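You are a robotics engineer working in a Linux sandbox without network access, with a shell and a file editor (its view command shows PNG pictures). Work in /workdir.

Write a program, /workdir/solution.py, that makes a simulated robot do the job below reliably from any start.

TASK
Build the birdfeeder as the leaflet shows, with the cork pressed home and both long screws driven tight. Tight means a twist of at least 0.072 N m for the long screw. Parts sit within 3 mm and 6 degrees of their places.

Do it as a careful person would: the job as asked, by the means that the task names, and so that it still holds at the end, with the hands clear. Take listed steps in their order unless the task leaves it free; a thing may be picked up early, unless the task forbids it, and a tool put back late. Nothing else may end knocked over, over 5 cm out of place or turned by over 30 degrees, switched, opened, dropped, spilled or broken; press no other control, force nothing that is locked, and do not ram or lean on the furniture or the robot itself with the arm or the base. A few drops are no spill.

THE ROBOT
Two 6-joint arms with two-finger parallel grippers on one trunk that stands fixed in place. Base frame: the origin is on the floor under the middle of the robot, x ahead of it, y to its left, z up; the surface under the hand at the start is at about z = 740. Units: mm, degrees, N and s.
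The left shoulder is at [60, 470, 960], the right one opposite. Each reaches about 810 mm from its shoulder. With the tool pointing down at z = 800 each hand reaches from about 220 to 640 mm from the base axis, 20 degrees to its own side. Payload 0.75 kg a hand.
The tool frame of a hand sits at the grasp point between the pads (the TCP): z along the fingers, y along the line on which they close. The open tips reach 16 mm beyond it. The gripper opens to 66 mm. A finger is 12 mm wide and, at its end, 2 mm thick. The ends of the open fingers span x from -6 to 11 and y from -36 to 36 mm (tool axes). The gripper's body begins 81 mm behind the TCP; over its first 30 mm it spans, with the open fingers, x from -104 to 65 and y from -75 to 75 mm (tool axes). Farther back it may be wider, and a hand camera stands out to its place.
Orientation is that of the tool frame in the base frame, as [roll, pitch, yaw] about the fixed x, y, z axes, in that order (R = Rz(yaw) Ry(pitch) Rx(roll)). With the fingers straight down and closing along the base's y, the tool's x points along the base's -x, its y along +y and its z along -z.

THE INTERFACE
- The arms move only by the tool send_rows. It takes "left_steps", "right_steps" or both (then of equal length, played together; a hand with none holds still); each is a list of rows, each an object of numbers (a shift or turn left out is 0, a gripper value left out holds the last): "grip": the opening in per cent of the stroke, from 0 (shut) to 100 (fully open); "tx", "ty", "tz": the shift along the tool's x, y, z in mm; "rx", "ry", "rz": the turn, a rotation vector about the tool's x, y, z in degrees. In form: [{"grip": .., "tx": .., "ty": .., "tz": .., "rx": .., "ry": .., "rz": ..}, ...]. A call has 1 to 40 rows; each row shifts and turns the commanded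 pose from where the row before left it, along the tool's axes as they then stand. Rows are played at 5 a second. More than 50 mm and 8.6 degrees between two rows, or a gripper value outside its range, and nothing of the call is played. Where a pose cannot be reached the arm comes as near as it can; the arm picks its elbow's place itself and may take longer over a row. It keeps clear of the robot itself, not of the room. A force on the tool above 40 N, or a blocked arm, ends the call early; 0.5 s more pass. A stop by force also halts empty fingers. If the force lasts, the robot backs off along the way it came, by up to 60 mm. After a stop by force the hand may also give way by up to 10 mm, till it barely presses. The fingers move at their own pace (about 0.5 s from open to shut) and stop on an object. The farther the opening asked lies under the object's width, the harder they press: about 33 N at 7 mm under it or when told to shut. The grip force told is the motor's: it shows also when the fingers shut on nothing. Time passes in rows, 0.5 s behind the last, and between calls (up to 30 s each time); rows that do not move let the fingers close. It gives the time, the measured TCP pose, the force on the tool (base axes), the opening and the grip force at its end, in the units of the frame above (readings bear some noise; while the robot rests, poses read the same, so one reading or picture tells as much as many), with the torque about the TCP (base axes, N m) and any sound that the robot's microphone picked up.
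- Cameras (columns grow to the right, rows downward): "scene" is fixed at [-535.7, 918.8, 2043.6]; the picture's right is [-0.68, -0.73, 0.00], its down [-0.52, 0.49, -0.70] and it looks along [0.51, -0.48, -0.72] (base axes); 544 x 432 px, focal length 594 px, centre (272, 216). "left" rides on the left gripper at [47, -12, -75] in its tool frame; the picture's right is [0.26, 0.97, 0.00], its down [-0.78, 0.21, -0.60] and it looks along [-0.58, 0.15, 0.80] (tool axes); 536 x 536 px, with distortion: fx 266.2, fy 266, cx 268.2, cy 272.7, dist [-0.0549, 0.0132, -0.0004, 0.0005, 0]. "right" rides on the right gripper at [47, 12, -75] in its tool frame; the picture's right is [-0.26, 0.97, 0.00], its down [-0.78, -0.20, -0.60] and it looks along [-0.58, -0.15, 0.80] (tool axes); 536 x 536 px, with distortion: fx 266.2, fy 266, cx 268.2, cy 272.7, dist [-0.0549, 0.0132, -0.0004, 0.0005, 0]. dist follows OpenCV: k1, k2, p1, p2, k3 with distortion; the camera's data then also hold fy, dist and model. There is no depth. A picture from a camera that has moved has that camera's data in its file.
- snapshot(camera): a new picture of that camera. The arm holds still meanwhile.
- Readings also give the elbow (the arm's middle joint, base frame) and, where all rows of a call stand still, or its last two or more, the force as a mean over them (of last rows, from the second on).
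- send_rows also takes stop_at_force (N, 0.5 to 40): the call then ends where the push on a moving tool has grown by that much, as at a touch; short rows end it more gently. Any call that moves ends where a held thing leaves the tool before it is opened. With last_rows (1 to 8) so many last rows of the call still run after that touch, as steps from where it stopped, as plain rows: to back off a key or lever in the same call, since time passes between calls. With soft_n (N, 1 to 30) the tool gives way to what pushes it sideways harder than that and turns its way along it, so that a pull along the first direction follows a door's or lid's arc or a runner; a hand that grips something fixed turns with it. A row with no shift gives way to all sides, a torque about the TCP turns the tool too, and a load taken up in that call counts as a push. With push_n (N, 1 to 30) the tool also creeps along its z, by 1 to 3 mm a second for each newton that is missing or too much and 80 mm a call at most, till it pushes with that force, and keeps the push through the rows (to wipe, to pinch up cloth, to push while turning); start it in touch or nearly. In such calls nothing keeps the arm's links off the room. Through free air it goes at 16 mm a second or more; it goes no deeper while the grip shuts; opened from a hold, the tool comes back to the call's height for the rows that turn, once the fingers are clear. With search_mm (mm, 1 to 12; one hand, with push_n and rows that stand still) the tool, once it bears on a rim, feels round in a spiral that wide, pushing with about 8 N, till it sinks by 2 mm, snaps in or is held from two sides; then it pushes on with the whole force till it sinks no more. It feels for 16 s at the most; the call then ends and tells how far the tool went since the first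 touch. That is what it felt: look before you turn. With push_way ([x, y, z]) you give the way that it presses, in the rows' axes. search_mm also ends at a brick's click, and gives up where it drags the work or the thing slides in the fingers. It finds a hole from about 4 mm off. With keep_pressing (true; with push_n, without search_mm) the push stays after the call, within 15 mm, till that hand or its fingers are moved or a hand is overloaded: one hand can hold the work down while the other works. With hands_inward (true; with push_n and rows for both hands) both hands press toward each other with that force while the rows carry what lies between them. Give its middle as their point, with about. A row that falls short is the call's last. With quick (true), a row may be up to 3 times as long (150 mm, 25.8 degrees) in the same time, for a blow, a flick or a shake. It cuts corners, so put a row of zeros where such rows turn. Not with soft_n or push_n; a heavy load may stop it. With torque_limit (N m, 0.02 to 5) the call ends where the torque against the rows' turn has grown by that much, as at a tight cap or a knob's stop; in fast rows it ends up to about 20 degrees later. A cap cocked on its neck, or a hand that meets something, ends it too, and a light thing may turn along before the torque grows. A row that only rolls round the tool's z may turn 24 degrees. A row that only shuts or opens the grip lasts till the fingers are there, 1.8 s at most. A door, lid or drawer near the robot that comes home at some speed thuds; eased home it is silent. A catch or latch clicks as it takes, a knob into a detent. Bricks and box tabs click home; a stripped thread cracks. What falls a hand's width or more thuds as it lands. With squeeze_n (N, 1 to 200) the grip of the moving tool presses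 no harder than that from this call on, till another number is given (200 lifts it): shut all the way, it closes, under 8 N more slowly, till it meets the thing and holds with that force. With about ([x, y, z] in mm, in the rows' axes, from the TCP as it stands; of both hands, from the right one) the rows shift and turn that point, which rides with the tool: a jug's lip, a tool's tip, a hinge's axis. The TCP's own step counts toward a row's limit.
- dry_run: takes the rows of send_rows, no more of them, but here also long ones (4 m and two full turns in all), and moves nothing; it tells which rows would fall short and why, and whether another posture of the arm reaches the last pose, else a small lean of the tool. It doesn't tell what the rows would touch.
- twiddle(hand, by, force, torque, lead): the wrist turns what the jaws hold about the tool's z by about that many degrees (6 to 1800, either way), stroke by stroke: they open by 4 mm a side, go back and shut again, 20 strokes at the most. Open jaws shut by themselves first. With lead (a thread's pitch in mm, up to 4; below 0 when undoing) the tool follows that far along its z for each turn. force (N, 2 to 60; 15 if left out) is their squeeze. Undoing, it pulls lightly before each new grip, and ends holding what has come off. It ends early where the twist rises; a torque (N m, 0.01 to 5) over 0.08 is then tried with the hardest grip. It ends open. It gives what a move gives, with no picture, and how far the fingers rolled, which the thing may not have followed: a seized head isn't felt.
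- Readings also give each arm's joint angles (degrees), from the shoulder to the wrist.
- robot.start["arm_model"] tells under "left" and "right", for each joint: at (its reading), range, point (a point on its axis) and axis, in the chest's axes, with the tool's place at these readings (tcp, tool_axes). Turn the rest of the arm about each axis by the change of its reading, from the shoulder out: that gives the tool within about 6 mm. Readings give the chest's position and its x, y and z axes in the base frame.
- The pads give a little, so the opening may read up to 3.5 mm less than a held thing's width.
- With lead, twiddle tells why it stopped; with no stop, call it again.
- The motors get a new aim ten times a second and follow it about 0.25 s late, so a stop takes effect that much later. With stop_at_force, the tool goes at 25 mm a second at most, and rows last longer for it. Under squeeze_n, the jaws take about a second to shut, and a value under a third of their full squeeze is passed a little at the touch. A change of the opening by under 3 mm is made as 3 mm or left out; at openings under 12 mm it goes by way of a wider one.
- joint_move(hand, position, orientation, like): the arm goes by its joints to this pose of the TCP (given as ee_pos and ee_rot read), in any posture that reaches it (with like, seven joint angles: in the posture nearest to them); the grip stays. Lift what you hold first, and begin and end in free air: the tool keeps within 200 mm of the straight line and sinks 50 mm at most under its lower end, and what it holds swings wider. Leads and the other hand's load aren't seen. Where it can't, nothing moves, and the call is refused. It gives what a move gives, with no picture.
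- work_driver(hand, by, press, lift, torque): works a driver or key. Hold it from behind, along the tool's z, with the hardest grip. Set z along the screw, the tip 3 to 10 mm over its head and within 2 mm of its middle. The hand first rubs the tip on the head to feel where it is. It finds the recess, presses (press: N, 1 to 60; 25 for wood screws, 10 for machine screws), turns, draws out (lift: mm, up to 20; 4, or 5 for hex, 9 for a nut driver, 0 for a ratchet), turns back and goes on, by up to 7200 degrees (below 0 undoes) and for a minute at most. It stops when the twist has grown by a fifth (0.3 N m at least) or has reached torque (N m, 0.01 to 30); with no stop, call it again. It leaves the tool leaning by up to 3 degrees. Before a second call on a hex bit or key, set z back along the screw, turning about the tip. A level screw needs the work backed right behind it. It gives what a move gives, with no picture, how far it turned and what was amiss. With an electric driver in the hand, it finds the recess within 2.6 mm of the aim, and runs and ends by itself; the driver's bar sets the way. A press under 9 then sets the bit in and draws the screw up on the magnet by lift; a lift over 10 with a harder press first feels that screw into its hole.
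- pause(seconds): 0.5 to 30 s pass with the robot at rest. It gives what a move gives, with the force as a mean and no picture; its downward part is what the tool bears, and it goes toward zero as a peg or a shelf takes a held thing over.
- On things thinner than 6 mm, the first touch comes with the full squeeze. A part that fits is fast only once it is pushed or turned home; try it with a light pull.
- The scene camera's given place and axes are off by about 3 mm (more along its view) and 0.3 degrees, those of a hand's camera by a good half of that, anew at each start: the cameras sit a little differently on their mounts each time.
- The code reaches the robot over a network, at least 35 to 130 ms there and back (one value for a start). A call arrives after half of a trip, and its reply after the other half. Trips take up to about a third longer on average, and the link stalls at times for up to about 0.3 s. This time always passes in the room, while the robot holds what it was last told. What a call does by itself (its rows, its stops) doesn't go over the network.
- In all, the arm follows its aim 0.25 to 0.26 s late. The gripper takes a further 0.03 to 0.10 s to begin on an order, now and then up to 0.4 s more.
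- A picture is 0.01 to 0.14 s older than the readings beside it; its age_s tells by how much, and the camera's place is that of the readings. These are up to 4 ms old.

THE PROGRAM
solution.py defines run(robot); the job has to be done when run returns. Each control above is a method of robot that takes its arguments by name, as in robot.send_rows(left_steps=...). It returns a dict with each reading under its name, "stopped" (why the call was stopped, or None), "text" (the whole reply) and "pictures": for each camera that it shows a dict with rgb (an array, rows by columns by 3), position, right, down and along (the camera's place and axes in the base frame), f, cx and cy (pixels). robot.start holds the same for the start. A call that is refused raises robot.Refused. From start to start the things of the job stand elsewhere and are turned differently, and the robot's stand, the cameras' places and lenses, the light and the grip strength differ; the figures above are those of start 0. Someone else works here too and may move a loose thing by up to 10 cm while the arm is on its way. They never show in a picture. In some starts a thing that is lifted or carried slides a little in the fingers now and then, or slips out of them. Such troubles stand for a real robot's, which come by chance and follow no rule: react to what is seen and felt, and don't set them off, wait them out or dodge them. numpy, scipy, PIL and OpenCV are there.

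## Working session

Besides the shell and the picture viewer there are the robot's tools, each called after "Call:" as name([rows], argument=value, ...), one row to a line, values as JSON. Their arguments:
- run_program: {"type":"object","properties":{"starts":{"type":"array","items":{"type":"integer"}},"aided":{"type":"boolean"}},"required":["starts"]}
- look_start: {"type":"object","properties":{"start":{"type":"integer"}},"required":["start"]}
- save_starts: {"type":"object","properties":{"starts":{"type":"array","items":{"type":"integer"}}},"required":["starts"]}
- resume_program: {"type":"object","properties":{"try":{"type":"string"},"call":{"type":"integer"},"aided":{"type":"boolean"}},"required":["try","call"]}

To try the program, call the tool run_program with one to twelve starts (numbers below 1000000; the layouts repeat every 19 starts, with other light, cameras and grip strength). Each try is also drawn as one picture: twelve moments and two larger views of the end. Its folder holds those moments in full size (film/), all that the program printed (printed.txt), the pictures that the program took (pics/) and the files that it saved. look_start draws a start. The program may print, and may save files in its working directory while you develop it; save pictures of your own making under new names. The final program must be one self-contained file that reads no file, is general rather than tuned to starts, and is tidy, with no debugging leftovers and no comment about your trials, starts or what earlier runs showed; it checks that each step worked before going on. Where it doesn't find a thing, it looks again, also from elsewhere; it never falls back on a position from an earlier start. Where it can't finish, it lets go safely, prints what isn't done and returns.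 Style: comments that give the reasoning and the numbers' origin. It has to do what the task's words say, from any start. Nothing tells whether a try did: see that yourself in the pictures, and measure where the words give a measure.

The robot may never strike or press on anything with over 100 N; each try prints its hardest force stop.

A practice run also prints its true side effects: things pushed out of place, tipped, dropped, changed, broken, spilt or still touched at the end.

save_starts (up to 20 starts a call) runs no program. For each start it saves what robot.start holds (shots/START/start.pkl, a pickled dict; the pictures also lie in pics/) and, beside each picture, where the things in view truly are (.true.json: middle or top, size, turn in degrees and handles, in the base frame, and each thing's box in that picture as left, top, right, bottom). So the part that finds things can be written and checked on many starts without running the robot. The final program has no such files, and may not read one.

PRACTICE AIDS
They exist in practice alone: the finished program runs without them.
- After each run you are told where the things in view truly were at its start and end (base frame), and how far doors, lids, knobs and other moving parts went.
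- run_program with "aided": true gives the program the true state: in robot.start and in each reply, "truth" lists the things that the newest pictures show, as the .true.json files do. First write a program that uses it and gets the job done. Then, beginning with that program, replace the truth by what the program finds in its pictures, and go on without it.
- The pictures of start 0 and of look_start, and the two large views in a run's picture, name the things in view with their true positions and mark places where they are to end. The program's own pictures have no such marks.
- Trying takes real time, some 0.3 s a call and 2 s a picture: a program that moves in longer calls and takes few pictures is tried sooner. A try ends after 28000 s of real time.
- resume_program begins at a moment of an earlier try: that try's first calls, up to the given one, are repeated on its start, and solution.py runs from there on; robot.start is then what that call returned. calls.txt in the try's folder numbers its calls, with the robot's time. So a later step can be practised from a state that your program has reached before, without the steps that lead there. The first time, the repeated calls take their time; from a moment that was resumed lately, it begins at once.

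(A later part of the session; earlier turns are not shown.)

View /workdir/tmp/a.png

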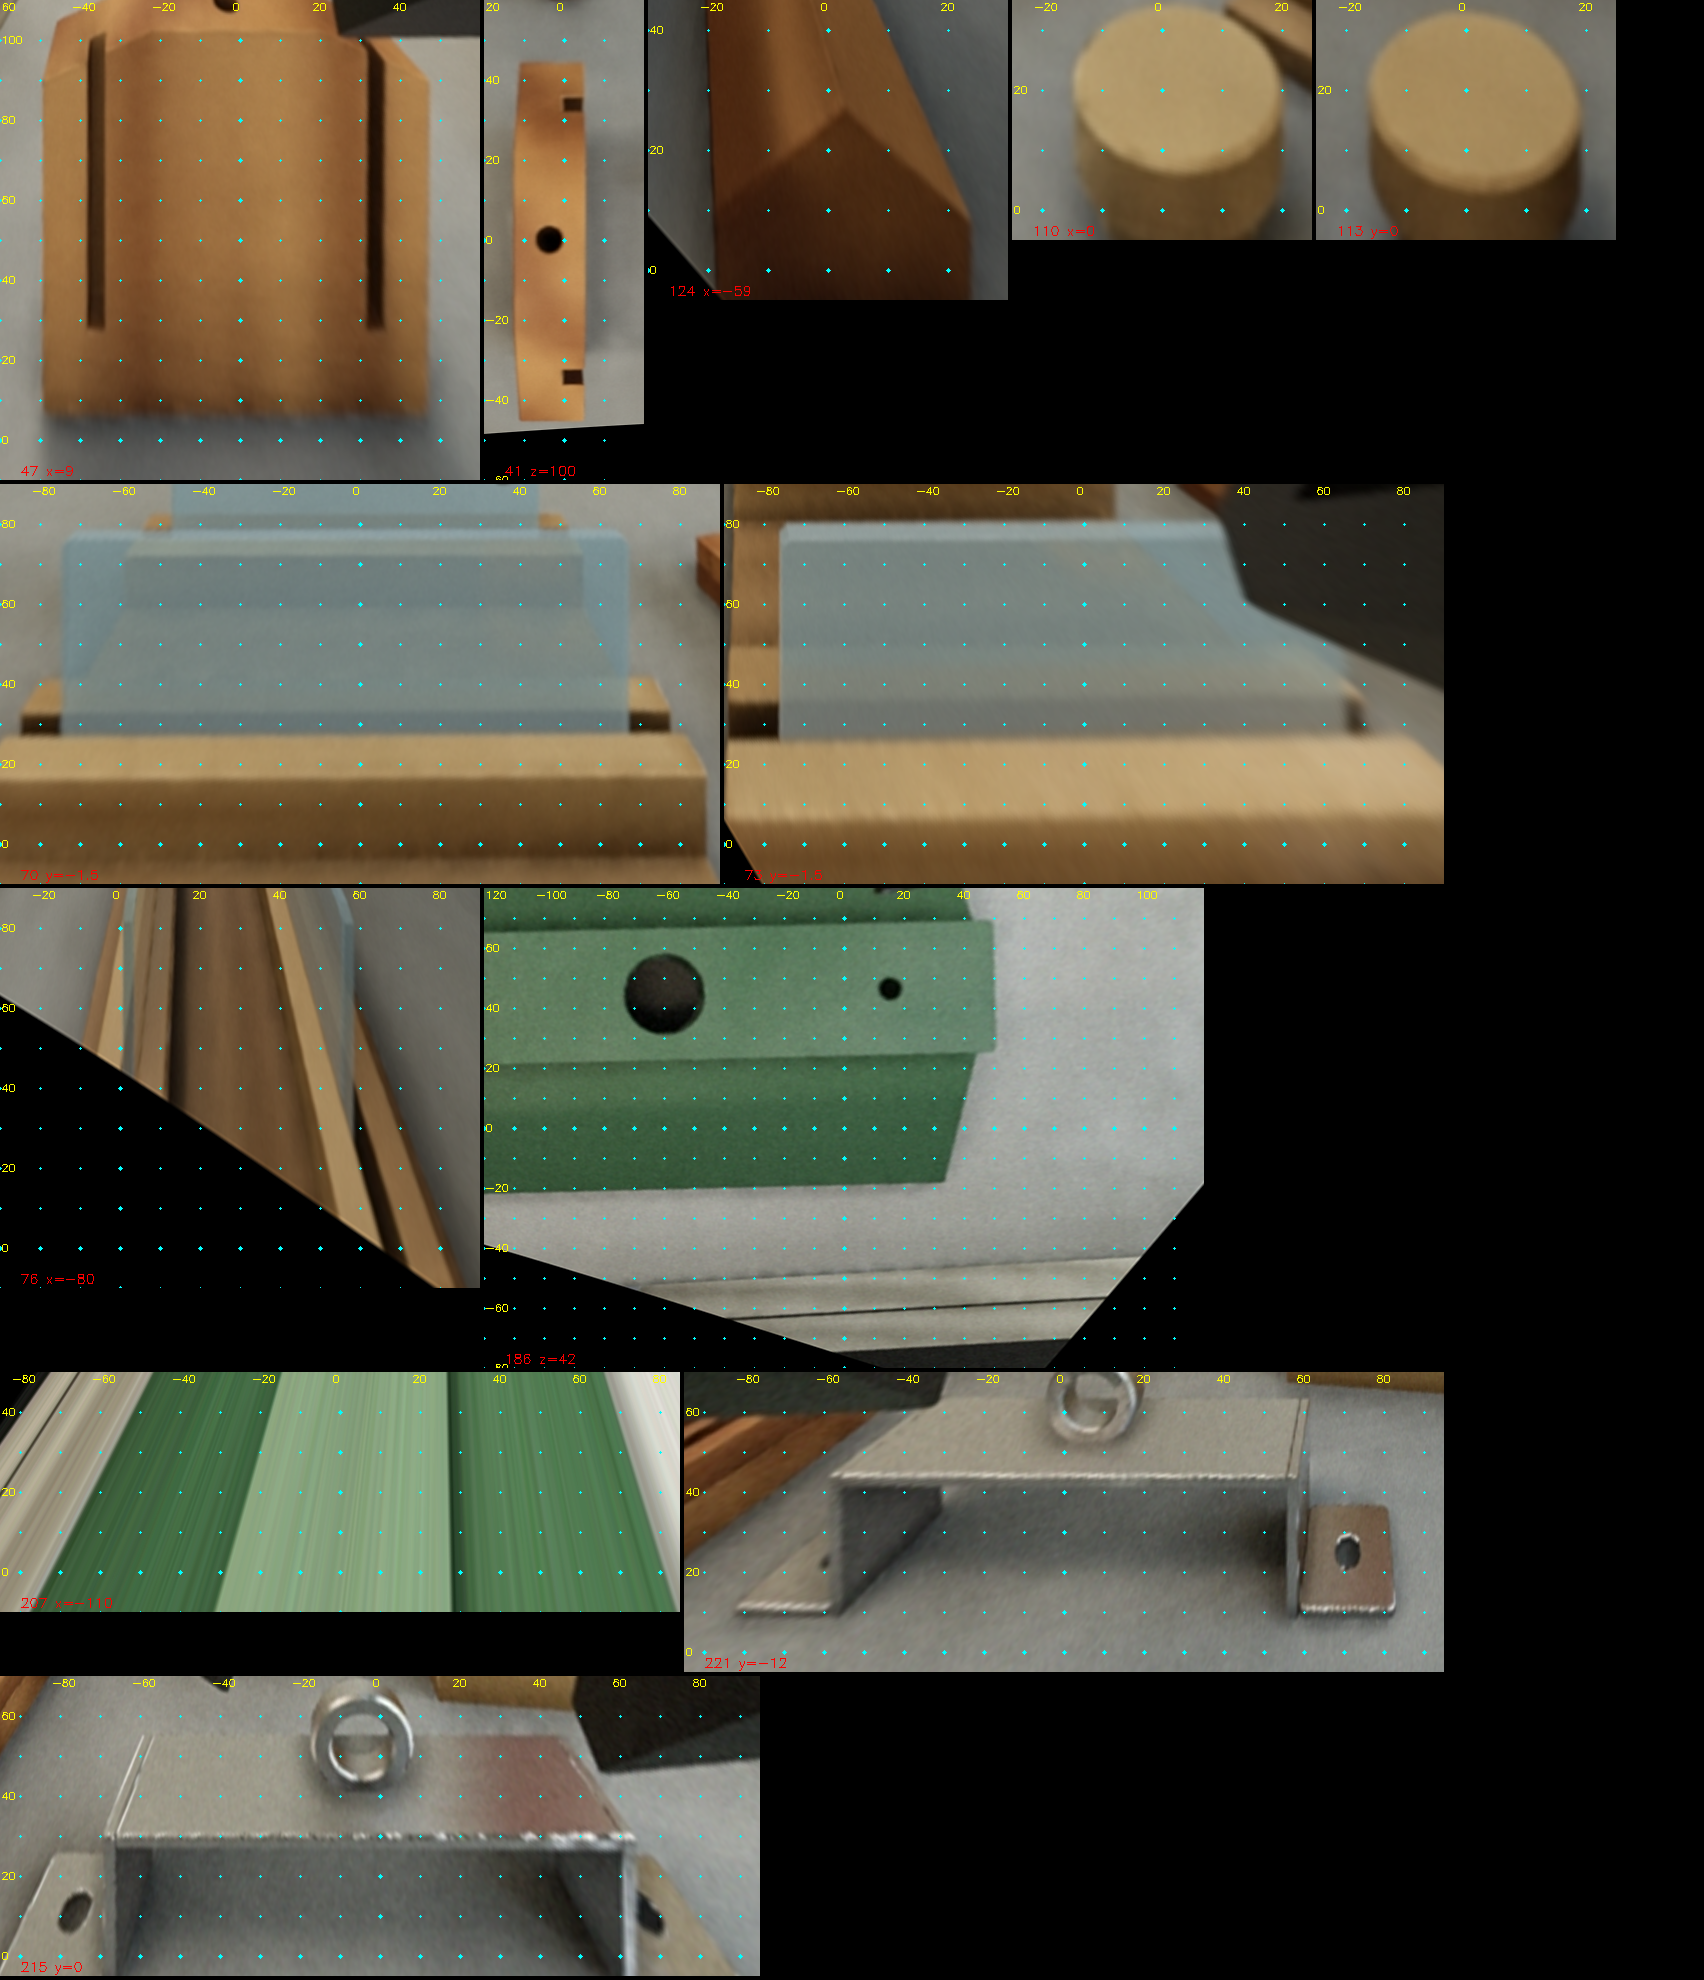

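```bash
cd /workdir && ls -la . src dev tmp | head -120
```

```text
.:
total 48
drwxr-xr-x  9 agent agent 4096 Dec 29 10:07 .
drwxr-xr-x 22 root  root  4096 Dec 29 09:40 ..
drwxr-xr-x  3 agent agent 4096 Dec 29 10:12 dev
drwxr-xr-x  2 agent agent 4096 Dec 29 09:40 pics
drwxr-xr-x  8 agent agent 4096 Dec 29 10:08 runs
drwxr-xr-x 21 agent agent 4096 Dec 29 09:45 shots
-rw-r--r--  1 agent agent 4220 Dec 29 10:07 solution.py
drwxr-xr-x  2 agent agent 4096 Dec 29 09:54 src
drwxr-xr-x  3 agent agent 4096 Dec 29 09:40 start0
drwxr-xr-x  2 agent agent 4096 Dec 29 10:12 tmp

dev:
total 72
drwxr-xr-x 3 agent agent 4096 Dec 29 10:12 .
drwxr-xr-x 9 agent agent 4096 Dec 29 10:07 ..
drwxr-xr-x 2 agent agent 4096 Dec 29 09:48 __pycache__
-rw-r--r-- 1 agent agent 2036 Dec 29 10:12 cal.py
-rw-r--r-- 1 agent agent 6143 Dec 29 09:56 eba.py
-rw-r--r-- 1 agent agent  976 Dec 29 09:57 k0.py
-rw-r--r-- 1 agent agent 1141 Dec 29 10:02 k1.py
-rw-r--r-- 1 agent agent 1429 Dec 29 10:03 k2.py
-rw-r--r-- 1 agent agent 2564 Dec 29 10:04 k3.py
-rw-r--r-- 1 agent agent  958 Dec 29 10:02 kin0.py
-rw-r--r-- 1 agent agent 1688 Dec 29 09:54 m0.py
-rw-r--r-- 1 agent agent 1121 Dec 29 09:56 m1.py
-rw-r--r-- 1 agent agent  204 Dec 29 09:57 models.py
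-rw-r--r-- 1 agent agent 3785 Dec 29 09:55 pba.py
-rw-r--r-- 1 agent agent 1794 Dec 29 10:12 rect.py
-rw-r--r-- 1 agent agent 3717 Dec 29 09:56 view0.py
-rw-r--r-- 1 agent agent 1265 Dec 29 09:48 xlib.py

src:
total 20
drwxr-xr-x 2 agent agent 4096 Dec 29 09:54 .
drwxr-xr-x 9 agent agent 4096 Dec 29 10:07 ..
-rw-r--r-- 1 agent agent 1971 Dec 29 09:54 a_geom.py
-rw-r--r-- 1 agent agent 5949 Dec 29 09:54 b_shape.py

tmp:
total 13588
drwxr-xr-x 2 agent agent    4096 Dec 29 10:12 .
drwxr-xr-x 9 agent agent    4096 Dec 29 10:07 ..
-rw-r--r-- 1 agent agent 2200752 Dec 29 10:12 a.png
-rw-r--r-- 1 agent agent 2983258 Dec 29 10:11 b.png
-rw-r--r-- 1 agent agent  654628 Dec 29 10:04 cal_005_start6.pkl
-rw-r--r-- 1 agent agent  645577 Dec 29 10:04 cal_005_start9.pkl
-rw-r--r-- 1 agent agent   15483 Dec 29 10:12 cams_006_start5.pkl
-rw-r--r-- 1 agent agent     843 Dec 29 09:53 crop.py
-rw-r--r-- 1 agent agent     279 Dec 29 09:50 dump.py
-rw-r--r-- 1 agent agent 3792958 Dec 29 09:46 m0.png
-rw-r--r-- 1 agent agent 3571531 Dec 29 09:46 m1.png
-rw-r--r-- 1 agent agent     879 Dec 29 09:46 mont.py
-rw-r--r-- 1 agent agent    1819 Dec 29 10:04 o1
-rw-r--r-- 1 agent agent    1801 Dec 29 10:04 o2
-rw-r--r-- 1 agent agent     491 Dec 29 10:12 t.py
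-rw-r--r-- 1 agent agent     708 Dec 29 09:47 tile.py
```

```bash
cd /workdir && cat src/a_geom.py src/b_shape.py
```

```text
import math

import cv2
import numpy as np
from scipy.spatial.transform import Rotation

# ----------------------------------------------------------------------------
# Poses: 4 x 4 matrices in mm. A twist is (shift in mm, rotation vector in rad).
# ----------------------------------------------------------------------------
DEG = math.pi / 180
EX, EY, EZ = np.eye(3)


def turn(axis, degrees):
    return cv2.Rodrigues(np.asarray(axis, float) * degrees * DEG)[0]


def pose(at=(0, 0, 0), axes=None):
    result = np.eye(4)
    result[:3, 3] = at
    if axes is not None:
        result[:3, :3] = axes
    return result


def flat(x, y, z, yaw=0.0):
    """An upright pose."""
    return pose((x, y, z), turn(EZ, yaw))


def inv(T):
    return pose(-T[:3, :3].T @ T[:3, 3], T[:3, :3].T)


def apply(T, points):
    return np.asarray(points, float) @ T[:3, :3].T + T[:3, 3]


def from_twist(twist):
    twist = np.asarray(twist, float)
    return pose(twist[:3], cv2.Rodrigues(twist[3:].copy())[0])


def to_twist(T):
    return np.r_[T[:3, 3], Rotation.from_matrix(T[:3, :3]).as_rotvec()]


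def skew(v):
    return np.array([[0, -v[2], v[1]], [v[2], 0, -v[0]], [-v[1], v[0], 0]])


def adjoint(T):
    """Carries a twist in T's own frame over to the frame that T is given in."""
    A = np.zeros((6, 6))
    A[:3, :3] = A[3:, 3:] = T[:3, :3]
    A[:3, 3:] = skew(T[:3, 3]) @ T[:3, :3]
    return A


def unit(v):
    v = np.asarray(v, float)
    return v / np.maximum(np.linalg.norm(v, axis=-1, keepdims=True), 1e-9)


def wrap(degrees, period=360.0):
    return (degrees + period / 2) % period - period / 2


def heading(v):
    return math.degrees(math.atan2(v[1], v[0]))


def yaw_of(T):
    return heading(T[:3, 0])


def angle_between(a, b):
    return math.degrees(math.acos(np.clip(unit(a) @ unit(b), -1, 1)))


def spread(mm, degrees):
    """Six standard deviations of a twist."""
    return np.r_[np.broadcast_to(mm, 3), np.broadcast_to(degrees, 3) * DEG]


# ----------------------------------------------------------------------------
# Shapes: convex prisms, whose creases a picture shows as edges.
# ----------------------------------------------------------------------------
class Prism:
    """A convex outline drawn out along an axis; the outline's coordinates are the two next axes."""

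    def __init__(self, outline, axis, low, high, sharp=True):
        outline = np.asarray(outline, float)
        n = len(outline)
        self.sharp = sharp
        self.corners = np.roll(np.vstack([np.c_[np.full(n, end), outline] for end in (low, high)]), axis, 1)
        side = np.roll(outline, -1, 0) - outline
        out = unit(np.c_[side[:, 1], -side[:, 0]])
        out *= np.sign(out[0] @ (outline[0] - outline.mean(0)))
        up = math.copysign(1, high - low)
        self.normals = np.roll(np.vstack([np.c_[np.zeros(n), out], [-up, 0, 0], [up, 0, 0]]), axis, 1)
        self.offsets = (self.normals @ self.corners.T).max(1)
        # Each crease: its two corners and its two faces.
        self.creases = [c for i in range(n) for c in (
            (i, (i + 1) % n, i, n), (n + i, n + (i + 1) % n, i, n + 1), (i, n + i, i, (i - 1) % n))]


def box(x0, x1, y0, y1, z0, z1, sharp=True):
    return Prism([(x0, y0), (x1, y0), (x1, y1), (x0, y1)], 2, z0, z1, sharp)


def drum(radius, axis, low, high):
    """A cylinder, only to hide what is behind it; its edges are given as rings and rods."""
    a = np.arange(8) * math.pi / 4
    return Prism(0.97 * radius * np.c_[np.cos(a), np.sin(a)], axis, low, high, sharp=False)


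class Shape:
    """rings: (centre, normal of the face, radius, is a hole); rods: (end, end, radius, radius);
    lines: (end, end, normal, normal) for creases that no prism has."""

    def __init__(self, prisms, rings=(), rods=(), lines=(), step=3.0, skip=None):
        self.prisms, self.rings, self.rods, self.step = prisms, rings, rods, step
        self.corners = np.vstack([p.corners for p in prisms])
        most = max(len(p.offsets) for p in prisms)
        self.normals = np.array([np.resize(p.normals, (most, 3)) for p in prisms])
        self.offsets = np.array([np.resize(p.offsets, most) for p in prisms])
        self.lines = [(p.corners[a], p.corners[b], p.normals[f], p.normals[g])
                      for p in prisms if p.sharp for a, b, f, g in p.creases]
        own = len(self.lines)
        self.lines += [tuple(np.array(line, float)) for line in lines]
        rows = []
        for k, (a, b, n1, n2) in enumerate(self.lines):
            length = np.linalg.norm(b - a)
            count = max(1, round((length - 2) / step))
            for t in (1 + (np.arange(count) + 0.5) / count * (length - 2)) / length:
                rows.append(np.r_[a + t * (b - a), (b - a) / length, n1, n2, k, t])
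        for k, (centre, normal, radius, hole) in enumerate(rings, len(self.lines)):
            u = unit(np.cross(normal, EX if abs(normal[0]) < 0.9 else EY))
            v = np.cross(normal, u)
            for t in np.linspace(0, 2 * math.pi, max(12, int(2 * math.pi * radius / step)), endpoint=False):
                out = u * math.cos(t) + v * math.sin(t)
                rows.append(np.r_[centre + radius * out, np.cross(normal, out), normal, normal if hole else out, k, t])
        rows = np.array(rows).reshape(-1, 14)
        point, n1, n2 = rows[:, :3], rows[:, 6:9], rows[:, 9:12]
        # Where prisms abut there is no crease: the space just outside a face is then filled.
        buried = np.zeros(len(rows), bool)
        for a, b in ((n1, n2), (n2, n1)):
            buried |= self.holds(point + 0.3 * a - 0.3 * unit(b - a * (a * b).sum(1, keepdims=True)))
        buried &= rows[:, 12] < own
        if skip:
            buried |= skip(*point.T)
        self.samples = rows[~buried]

    def holds(self, points, margin=0.0):
        """Which points lie in the shape, grown by the margin."""
        return (np.einsum('pfk,nk->npf', self.normals, points) < self.offsets + margin).all(2).any(1)

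    def hides(self, eye, points, margin=-0.15):
        """Which points the shape, grown by the margin, hides from the eye; all in the shape's frame."""
        room = (self.offsets + margin - self.normals @ eye).astype(np.float32)
        rate = ((points - eye).astype(np.float32) @ self.normals.reshape(-1, 3).T.astype(np.float32))
        rate = rate.reshape((len(points),) + room.shape)
        with np.errstate(divide='ignore', invalid='ignore'):
            t = room / rate
        enter = np.where(rate < 0, t, 0).max(2)
        leave = np.where(rate >= 0, t, 1).min(2)
        return (np.maximum(enter, 0) < np.minimum(leave, 1)).any(1)

    def edges(self, eye):
        """Edge samples facing the eye, as rows of point, tangent, two normals, line number, parameter."""
        rows = self.samples
        sight = unit(eye - rows[:, :3])
        facing = np.maximum((sight * rows[:, 6:9]).sum(1), (sight * rows[:, 9:12]).sum(1))
        found = [rows[facing > 0.05]]
        for k, (a, b, ra, rb) in enumerate(self.rods):
            a, b = np.array(a, float), np.array(b, float)
            count = max(2, round(np.linalg.norm(b - a) / self.step))
            t = ((np.arange(count) + 0.5) / count)[:, None]
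            axis, radius = unit(b - a), ra + t * (rb - ra)
            toward = eye - a - ((eye - a) @ axis) * axis
            # The outline is where the surface's normal stands square to the line of sight.
            cos = (ra + (rb - ra) * ((eye - a) @ axis) / np.linalg.norm(b - a)) / np.linalg.norm(toward)
            if abs(cos) < 0.9:
                for side in (-1, 1):
                    out = cos * unit(toward) + side * math.sqrt(1 - cos ** 2) * np.cross(axis, unit(toward))
                    fixed = np.r_[unit(b - a + (rb - ra) * out), out, out, -1 - 2 * k - (side > 0)]
                    found.append(np.c_[a + t * (b - a) + radius * out, np.tile(fixed, (count, 1)), t])
        return np.vstack(found)
```

```bash
cd /workdir && cat dev/view0.py dev/eba.py dev/kin0.py dev/models.py dev/xlib.py
```

```text
class View:
    def __init__(self, picture):
        self.rgb = np.asarray(picture['rgb'])
        self.height, self.width = self.rgb.shape[:2]
        self.focal = np.array([picture['f'], picture.get('fy', picture['f'])], float)
        self.centre = np.array([picture['cx'], picture['cy']], float)
        self.dist = np.array(picture.get('dist', np.zeros(5)), float)
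        axes = np.c_[picture['right'], picture['down'], picture['along']]
        self.given = pose(picture['position'], Rotation.from_matrix(axes).as_matrix())
        self.image = cv2.GaussianBlur(self.rgb.astype(np.float32), (0, 0), 0.6)
        self.blocked = np.zeros((self.height, self.width), bool)

    def project(self, points):
        z = np.maximum(points[:, 2], 1.0)
        x, y = np.clip(points[:, 0] / z, -3, 3), np.clip(points[:, 1] / z, -3, 3)
        k1, k2, p1, p2, k3 = self.dist
        r2 = x * x + y * y
        gain = 1 + r2 * (k1 + r2 * (k2 + r2 * k3))
        return np.c_[x * gain + 2 * p1 * x * y + p2 * (r2 + 2 * x * x),
                     y * gain + 2 * p2 * x * y + p1 * (r2 + 2 * y * y)] * self.focal + self.centre

    def rays(self, pixels):
        K = np.array([[self.focal[0], 0, self.centre[0]], [0, self.focal[1], self.centre[1]], [0, 0, 1]])
        xy = cv2.undistortPoints(np.array(pixels, float).reshape(-1, 1, 2), K, self.dist).reshape(-1, 2)
        return np.c_[xy, np.ones(len(xy))]

    def free(self, pixels):
        u, v = np.rint(pixels).astype(int).T
        inside = (u >= 4) & (v >= 4) & (u < self.width - 4) & (v < self.height - 4)
        return inside & ~self.blocked[np.clip(v, 0, self.height - 1), np.clip(u, 0, self.width - 1)]

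    def visible(self, shape, T, others=()):
        eye = inv(T)[:3, 3]
        rows = shape.edges(eye)
        seen = apply(T, rows[:, :3])
        rows = rows[(seen[:, 2] > 10) & self.free(self.project(seen))]
        lifted = rows[:, :3] + 0.4 * unit(eye - rows[:, :3]) + 0.2 * (rows[:, 6:9] + rows[:, 9:12])
        keep = ~shape.hides(eye, lifted)
        for other, To in others:
            keep &= ~other.hides(inv(To)[:3, 3], apply(inv(To) @ T, lifted), 0.3)
        return rows[keep]

    def normals(self, rows, T):
        pixel = self.project(apply(T, rows[:, :3]))
        along = self.project(apply(T, rows[:, :3] + 0.1 * rows[:, 3:6])) - pixel
        return pixel, unit(along) @ np.array([[0., 1], [-1, 0]]), np.linalg.norm(along, axis=1) * 10

    def peaks(self, pixel, normal, reach, count=3):
        steps = np.arange(-reach - 1, reach + 1.01, 0.5)
        along = normal @ np.array([[0., 1], [-1, 0]])
        profile = 0
        for side in (-1.2, 0, 1.2):
            at = ((pixel + side * along)[:, None] + steps[:, None] * normal[:, None]).astype(np.float32)
            profile = profile + cv2.remap(self.image, at[..., 0], at[..., 1], cv2.INTER_CUBIC, borderMode=cv2.BORDER_REPLICATE) / 3
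        slope = np.linalg.norm(profile[:, 2:] - profile[:, :-2], axis=2)
        before, here, after = slope[:, :-2], slope[:, 1:-1], slope[:, 2:]
        strength = np.where((here > before) & (here >= after), here, 0)
        offset = steps[2:-2] + 0.25 * (before - after) / np.minimum(before - 2 * here + after, -1e-6)
        best = np.argsort(-strength, 1)[:, :count]
        strength = np.take_along_axis(strength, best, 1)
        return np.where(strength > 0, np.take_along_axis(offset, best, 1), 0), strength

def dark_mask(v):
    g=v.image; d=((g.max(2)<62)&(g.max(2)-g.min(2)<22)).astype(np.uint8)
    d=cv2.morphologyEx(d,cv2.MORPH_OPEN,np.ones((5,5)))
    n,lab,st,_=cv2.connectedComponentsWithStats(d)
    m=np.isin(lab,[i for i in range(1,n) if st[i,4]>3000])
    return cv2.dilate(m.astype(np.uint8),np.ones((11,11)))>0
import sys,pickle,time
for f in ('src/a_geom.py','src/b_shape.py','dev/view0.py'): exec(open('/workdir/'+f).read())
np.set_printoptions(precision=2,suppress=True,linewidth=160)
def pic(L,i): return list(L[i][2]['pictures'].values())[0]
def jac(v,rows,T):
    "d(normal offset)/d(twist in object frame)"
    px,n,sc=v.normals(rows,T); P=apply(T,rows[:,:3])
    G=np.stack([((v.project(P+0.01*T[:3,k])-px)*n).sum(1)*100 for k in range(3)],1)
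    return px,n,sc,G,np.c_[G,np.cross(rows[:,:3],G)]
def pick(off,st,sig,cur=0):
    w=np.minimum(st,25)*(st>2.5)/(1+((off-cur)/sig)**2)**2
    k=w.argmax(1); i=np.arange(len(k))
    return off[i,k],w[i,k]/25
def score(v,shape,T,rows=None,others=()):
    if rows is None: rows=v.visible(shape,T,others)
    if len(rows)<5: return 0
    px,n,sc=v.normals(rows,T); off,st=v.peaks(px,n,2)
    return pick(off,st,0.8)[1].sum()
def fit(v,shape,T,prior,sigs=(4,3,2,1.5,1,0.7,0.7),others=()):
    T0=T.copy()
    for it,s in enumerate(sigs):
        if it in(0,3): rows=v.visible(shape,T,others)
        if len(rows)<5: return T
        px,n,sc,G,J=jac(v,rows,T); off,st=v.peaks(px,n,int(2*s+1)); o,w=pick(off,st,s); w=w*(sc>0.3)/s**2
        H=J.T@(w[:,None]*J)+prior; T=T@from_twist(np.linalg.solve(H,J.T@(w*o)-prior@to_twist(inv(T0)@T)))
    return T
def coarse(v,shape,T,rng=24,top=4,rolls=(-4,-2,0,2,4),others=()):
    "search over camera rotations"
    gx=cv2.Sobel(v.image,cv2.CV_32F,1,0)/8; gy=cv2.Sobel(v.image,cv2.CV_32F,0,1)/8
    maps=[]
    for a in np.arange(8)*np.pi/8:
        g=np.linalg.norm(gx*np.cos(a)+gy*np.sin(a),axis=2); h=np.linalg.norm(-gx*np.sin(a)+gy*np.cos(a),axis=2)
        m=np.clip(g-h,0,15); m[v.blocked]=2; maps.append(cv2.GaussianBlur(m,(0,0),1.0))
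    maps=np.array(maps); rows=v.visible(shape,T,others); rows=rows[::max(1,len(rows)//300)]; C=[]
    if len(rows)<5: return [T]
    for r in rolls:
        for a in np.arange(-rng,rng+1,2)/266:
            for b in np.arange(-rng,rng+1,2)/266:
                D=from_twist([0,0,0,a,b,r*DEG])@T
                if a==-rng/266 and b==a: k=np.rint(np.arctan2(*v.normals(rows,D)[1].T[::-1])/np.pi*8).astype(int)%8
                u=np.clip(np.rint(v.project(apply(D,rows[:,:3]))).astype(int),0,535)
                C.append((maps[k,u[:,1],u[:,0]].mean(),a,b,r,D))
    C.sort(key=lambda c:-c[0]); out=[]
    for c in C:
        if all(abs(c[1]-o[1])+abs(c[2]-o[2])>5/266 or abs(c[3]-o[3])>2 for o in out): out.append(c)
        if len(out)==top: break
    return [c[4] for c in out]
def draw(v,items,s=2,rot=False):
    im=cv2.resize(v.rgb[:,:,::-1].copy(),None,fx=s,fy=s,interpolation=cv2.INTER_CUBIC)
    for shape,T in items:
        rows=v.visible(shape,T,[o for o in items if o[0] is not shape])
        if not len(rows): continue
        px,n,sc=v.normals(rows,T); off,st=v.peaks(px,n,2); o,w=pick(off,st,0.8)
        for p,ww in zip(px,w): cv2.circle(im,tuple(np.rint(((p+.5)*s-.5)*8).astype(int).tolist()),7,(0,255,0) if ww>0.12 else (255,0,255),-1,cv2.LINE_AA,3)
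    return im
def resample(shape,rows,eye):
    out=[]
    for r in rows:
        k=int(r[12]);t=r[13]
        if k<0:
            a,b,ra,rb=shape.rods[(-1-k)//2]; a=np.array(a,float);b=np.array(b,float); out.append(a+t*(b-a)+(ra+t*(rb-ra))*r[6:9])
        elif k<len(shape.lines): a,b=shape.lines[k][:2]; out.append(a+t*(b-a))
        else:
            c,n,rad,h=shape.rings[k-len(shape.lines)]; out.append(np.array(c)+rad*np.cross(r[3:6],n))
    return np.array(out)
def bundle(make,par,views,Ts,free,sigs=(2,1.5,1,0.7,0.5,0.5),priors=None,intr=False,psig=3.0,others=None):
    names=free; m=len(names); ni=4 if intr else 0
    for s in sigs:
        shape=make(**par); alts=[make(**{**par,n:par[n]+0.02}) for n in names]
        N=m+ni+6*len(views); H=np.zeros((N,N)); g=np.zeros(N); rs=[]
        H[range(m),range(m)]+=1/psig**2
        for k,(v,T) in enumerate(zip(views,Ts)):
            rows=v.visible(shape,T,others[k] if others else ())
            idx=np.r_[0:m+ni,m+ni+6*k:m+ni+6*k+6]
            pr=priors[k][1] if priors else np.diag(1/spread(10,5)**2)
            H[np.ix_(idx[-6:],idx[-6:])]+=pr
            if priors: g[idx[-6:]]-=pr@to_twist(inv(priors[k][0])@T)
            if len(rows)<5: continue
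            px,n,sc,G,J=jac(v,rows,T); off,st=v.peaks(px,n,int(2*s+1)); o,w=pick(off,st,s); w=w*(sc>0.3)/s**2
            X0=resample(shape,rows,None)
            Js=np.array([((resample(a,rows,None)-X0)*G).sum(1)/0.02 for a in alts]).reshape(m,len(rows)).T
            if intr:
                q=(px-v.centre); Js=np.c_[Js,(q*n).sum(1)/266,n,(q*n).sum(1)*(q**2).sum(1)/266**2]
            A=np.c_[Js,J]; H[np.ix_(idx,idx)]+=A.T@(w[:,None]*A); g[idx]+=A.T@(w*o); rs.append((o,w))
        d=np.linalg.solve(H,g)
        for n,x in zip(names,d): par[n]+=x
        if intr:
            for v in views: v.focal=v.focal+d[m]; v.centre=v.centre+d[m+1:m+3]; v.dist[0]+=d[m+3]
        Ts=[T@from_twist(d[m+ni+6*k:][:6]) for k,T in enumerate(Ts)]
    o=np.concatenate([r[0] for r in rs]);w=np.concatenate([r[1] for r in rs]); sd=np.sqrt(np.diag(np.linalg.inv(H)))
    print('wrms',np.sqrt((w*o*o).sum()/w.sum()),'n',len(o),'meanw',w.mean()*s*s, views[0].focal,views[0].centre,views[0].dist[0])
    print(', '.join(f'{n}={par[n]:.2f}({e:.2f})' for n,e in zip(names,sd)))
    return par,Ts
def mont(ims,cols,out):
    ims=list(ims)
    while len(ims)%cols: ims.append(ims[0]*0)
    cv2.imwrite(out,np.vstack([np.hstack(ims[i:i+cols]) for i in range(0,len(ims),cols)]))
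def getview(L,i):
    v=View(pic(L,i)); v.blocked=dark_mask(v); return v
def mk_base(W,Hc,Xi,Wi,So,Si,Yo,Hs,Ao,Ai,Yi,Xh,Hf,Ro,Ri,Hr,Cx,Co,Ce,Ci,Cw,Hk,Rh,Ht,Yc):
    P=[box(-110,110,-W,W,0,Hf)];rings=[]
    for s in(-1,1):
        P+=[box(-110,110,s*Wi,s*W,Hf,Ht),box(s*Xi,s*110,-Wi,Wi,Hf,Ht),box(s*Si,s*Ai,-Yo,Yo,Hf,Hs),box(s*Ao,s*So,-Yo,Yo,Hf,Hs),box(-Si,Si,s*Ri,s*Ro,Hf,Hr)]
        rings.append((np.array([s*Xh,0,Hf]),EZ,Rh,True))
        for t in(-1,1):
            P+=[box(s*Ai,s*Ao,t*Yi,t*Yo,Hf,Hs),box(s*Cx,s*110,t*W,t*Yc,0,Hk),box(s*Cx,s*110,t*Cw,t*Ci,Hk,Hc),box(s*Cx,s*110,t*Co,t*Yc,Hk,Hc),box(s*Ce,s*110,t*Ci,t*Co,Hk,Hc)]
    return Shape(P,rings,skip=lambda x,y,z:z<0.5)
L1=math.hypot(300,60); OFF=math.atan2(60,300); 
def ee(r,h): return pose(r[h+'_ee_pos'],Rotation.from_euler('xyz',r[h+'_ee_rot'],degrees=True).as_matrix())
def joints(r,h): return np.array(r[h+'_joint angles'])[[0,1,3,4,5,6]]
def chain(h,q):
    "returns TCP pose, joint points, axes"
    s=1 if h=='left' else -1
    T=pose((60,470*s,960)); pts=[];axs=[]
    for ax,off,qq in zip([(0,0,-s),(0,1,0),(0,1,0),(0,0,-s),(0,1,0),(0,0,-s)],[(0,0,0),(0,0,0),(60,0,300),(0,0,0),(0,0,300),(0,0,0)],q):
        T=T@pose(off); pts.append(T[:3,3]); axs.append(T[:3,:3]@ax); T=T@pose(axes=turn(ax,qq))
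    return T@pose((0,0,199.8)),np.array(pts),np.array(axs)
def jacobian(h,q):
    T,p,a=chain(h,q); return np.r_[np.cross(a,T[:3,3]-p).T,a.T]*DEG
def ik(h,T,q):
    q=np.array(q,float)
    for _ in range(8):
        C=chain(h,q)[0]; e=np.r_[T[:3,3]-C[:3,3],Rotation.from_matrix(T[:3,:3]@C[:3,:3].T).as_rotvec()]
        q+=np.linalg.solve(jacobian(h,q),e)
    return q
BASEP=dict(W=75,Hc=20,Xi=102,Wi=67,So=90.55,Si=59.5,Yo=56.55,Hs=25.1,Ao=84.55,Ai=65.55,Yi=50.5,Xh=75,Hf=16.1,Ro=25.2,Ri=20.8,Hr=20.9,Cx=86.2,Co=100.5,Ce=103,Ci=87.5,Cw=80.7,Hk=9.8,Rh=2.73,Ht=28,Yc=107.3)
import numpy as np, pickle, os, sys, time, cv2
from scipy.spatial.transform import Rotation as Rot
def rpy(R): return [float(v) for v in Rot.from_matrix(R).as_euler('xyz',degrees=True)]
def Rz(a): return Rot.from_euler('z',a,degrees=True).as_matrix()
def Ry(a): return Rot.from_euler('y',a,degrees=True).as_matrix()
def Rx(a): return Rot.from_euler('x',a,degrees=True).as_matrix()
DOWN=np.diag([-1.,1,-1])
CAMP={'left':np.array([47,-12,-75.]),'right':np.array([47,12,-75.])}
CAMR={'left':np.array([[0.26,0.97,0],[-0.78,0.21,-0.60],[-0.58,0.15,0.80]]).T,'right':np.array([[-0.26,0.97,0],[-0.78,-0.2,-0.60],[-0.58,-0.15,0.80]]).T}
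def view_pose(hand,T,D,yaw,pitch,roll=0,uv=(268,150)):
    R=Rz(yaw)@Ry(-pitch)@Rx(roll)@DOWN
    d=np.array([(uv[0]-268)/266,(uv[1]-272)/266,1]);d/=np.linalg.norm(d)
    d=R@CAMR[hand]@d
    c=np.array(T)-D*d
    return c-R@CAMP[hand],R
class Log:
    def __init__(s,robot): s.robot=robot; s.log=[('start',{},robot.start)]; s.last=robot.start; s.Refused=robot.Refused; s.start=robot.start
    def __getattr__(s,n):
        def f(**k):
            r=getattr(s.robot,n)(**k); s.log.append((n,k,r))
            if 'left_ee_pos' in r: s.last=r
            return r
        return f
    def save(s): pickle.dump(s.log,open('log.pkl','wb'))
```

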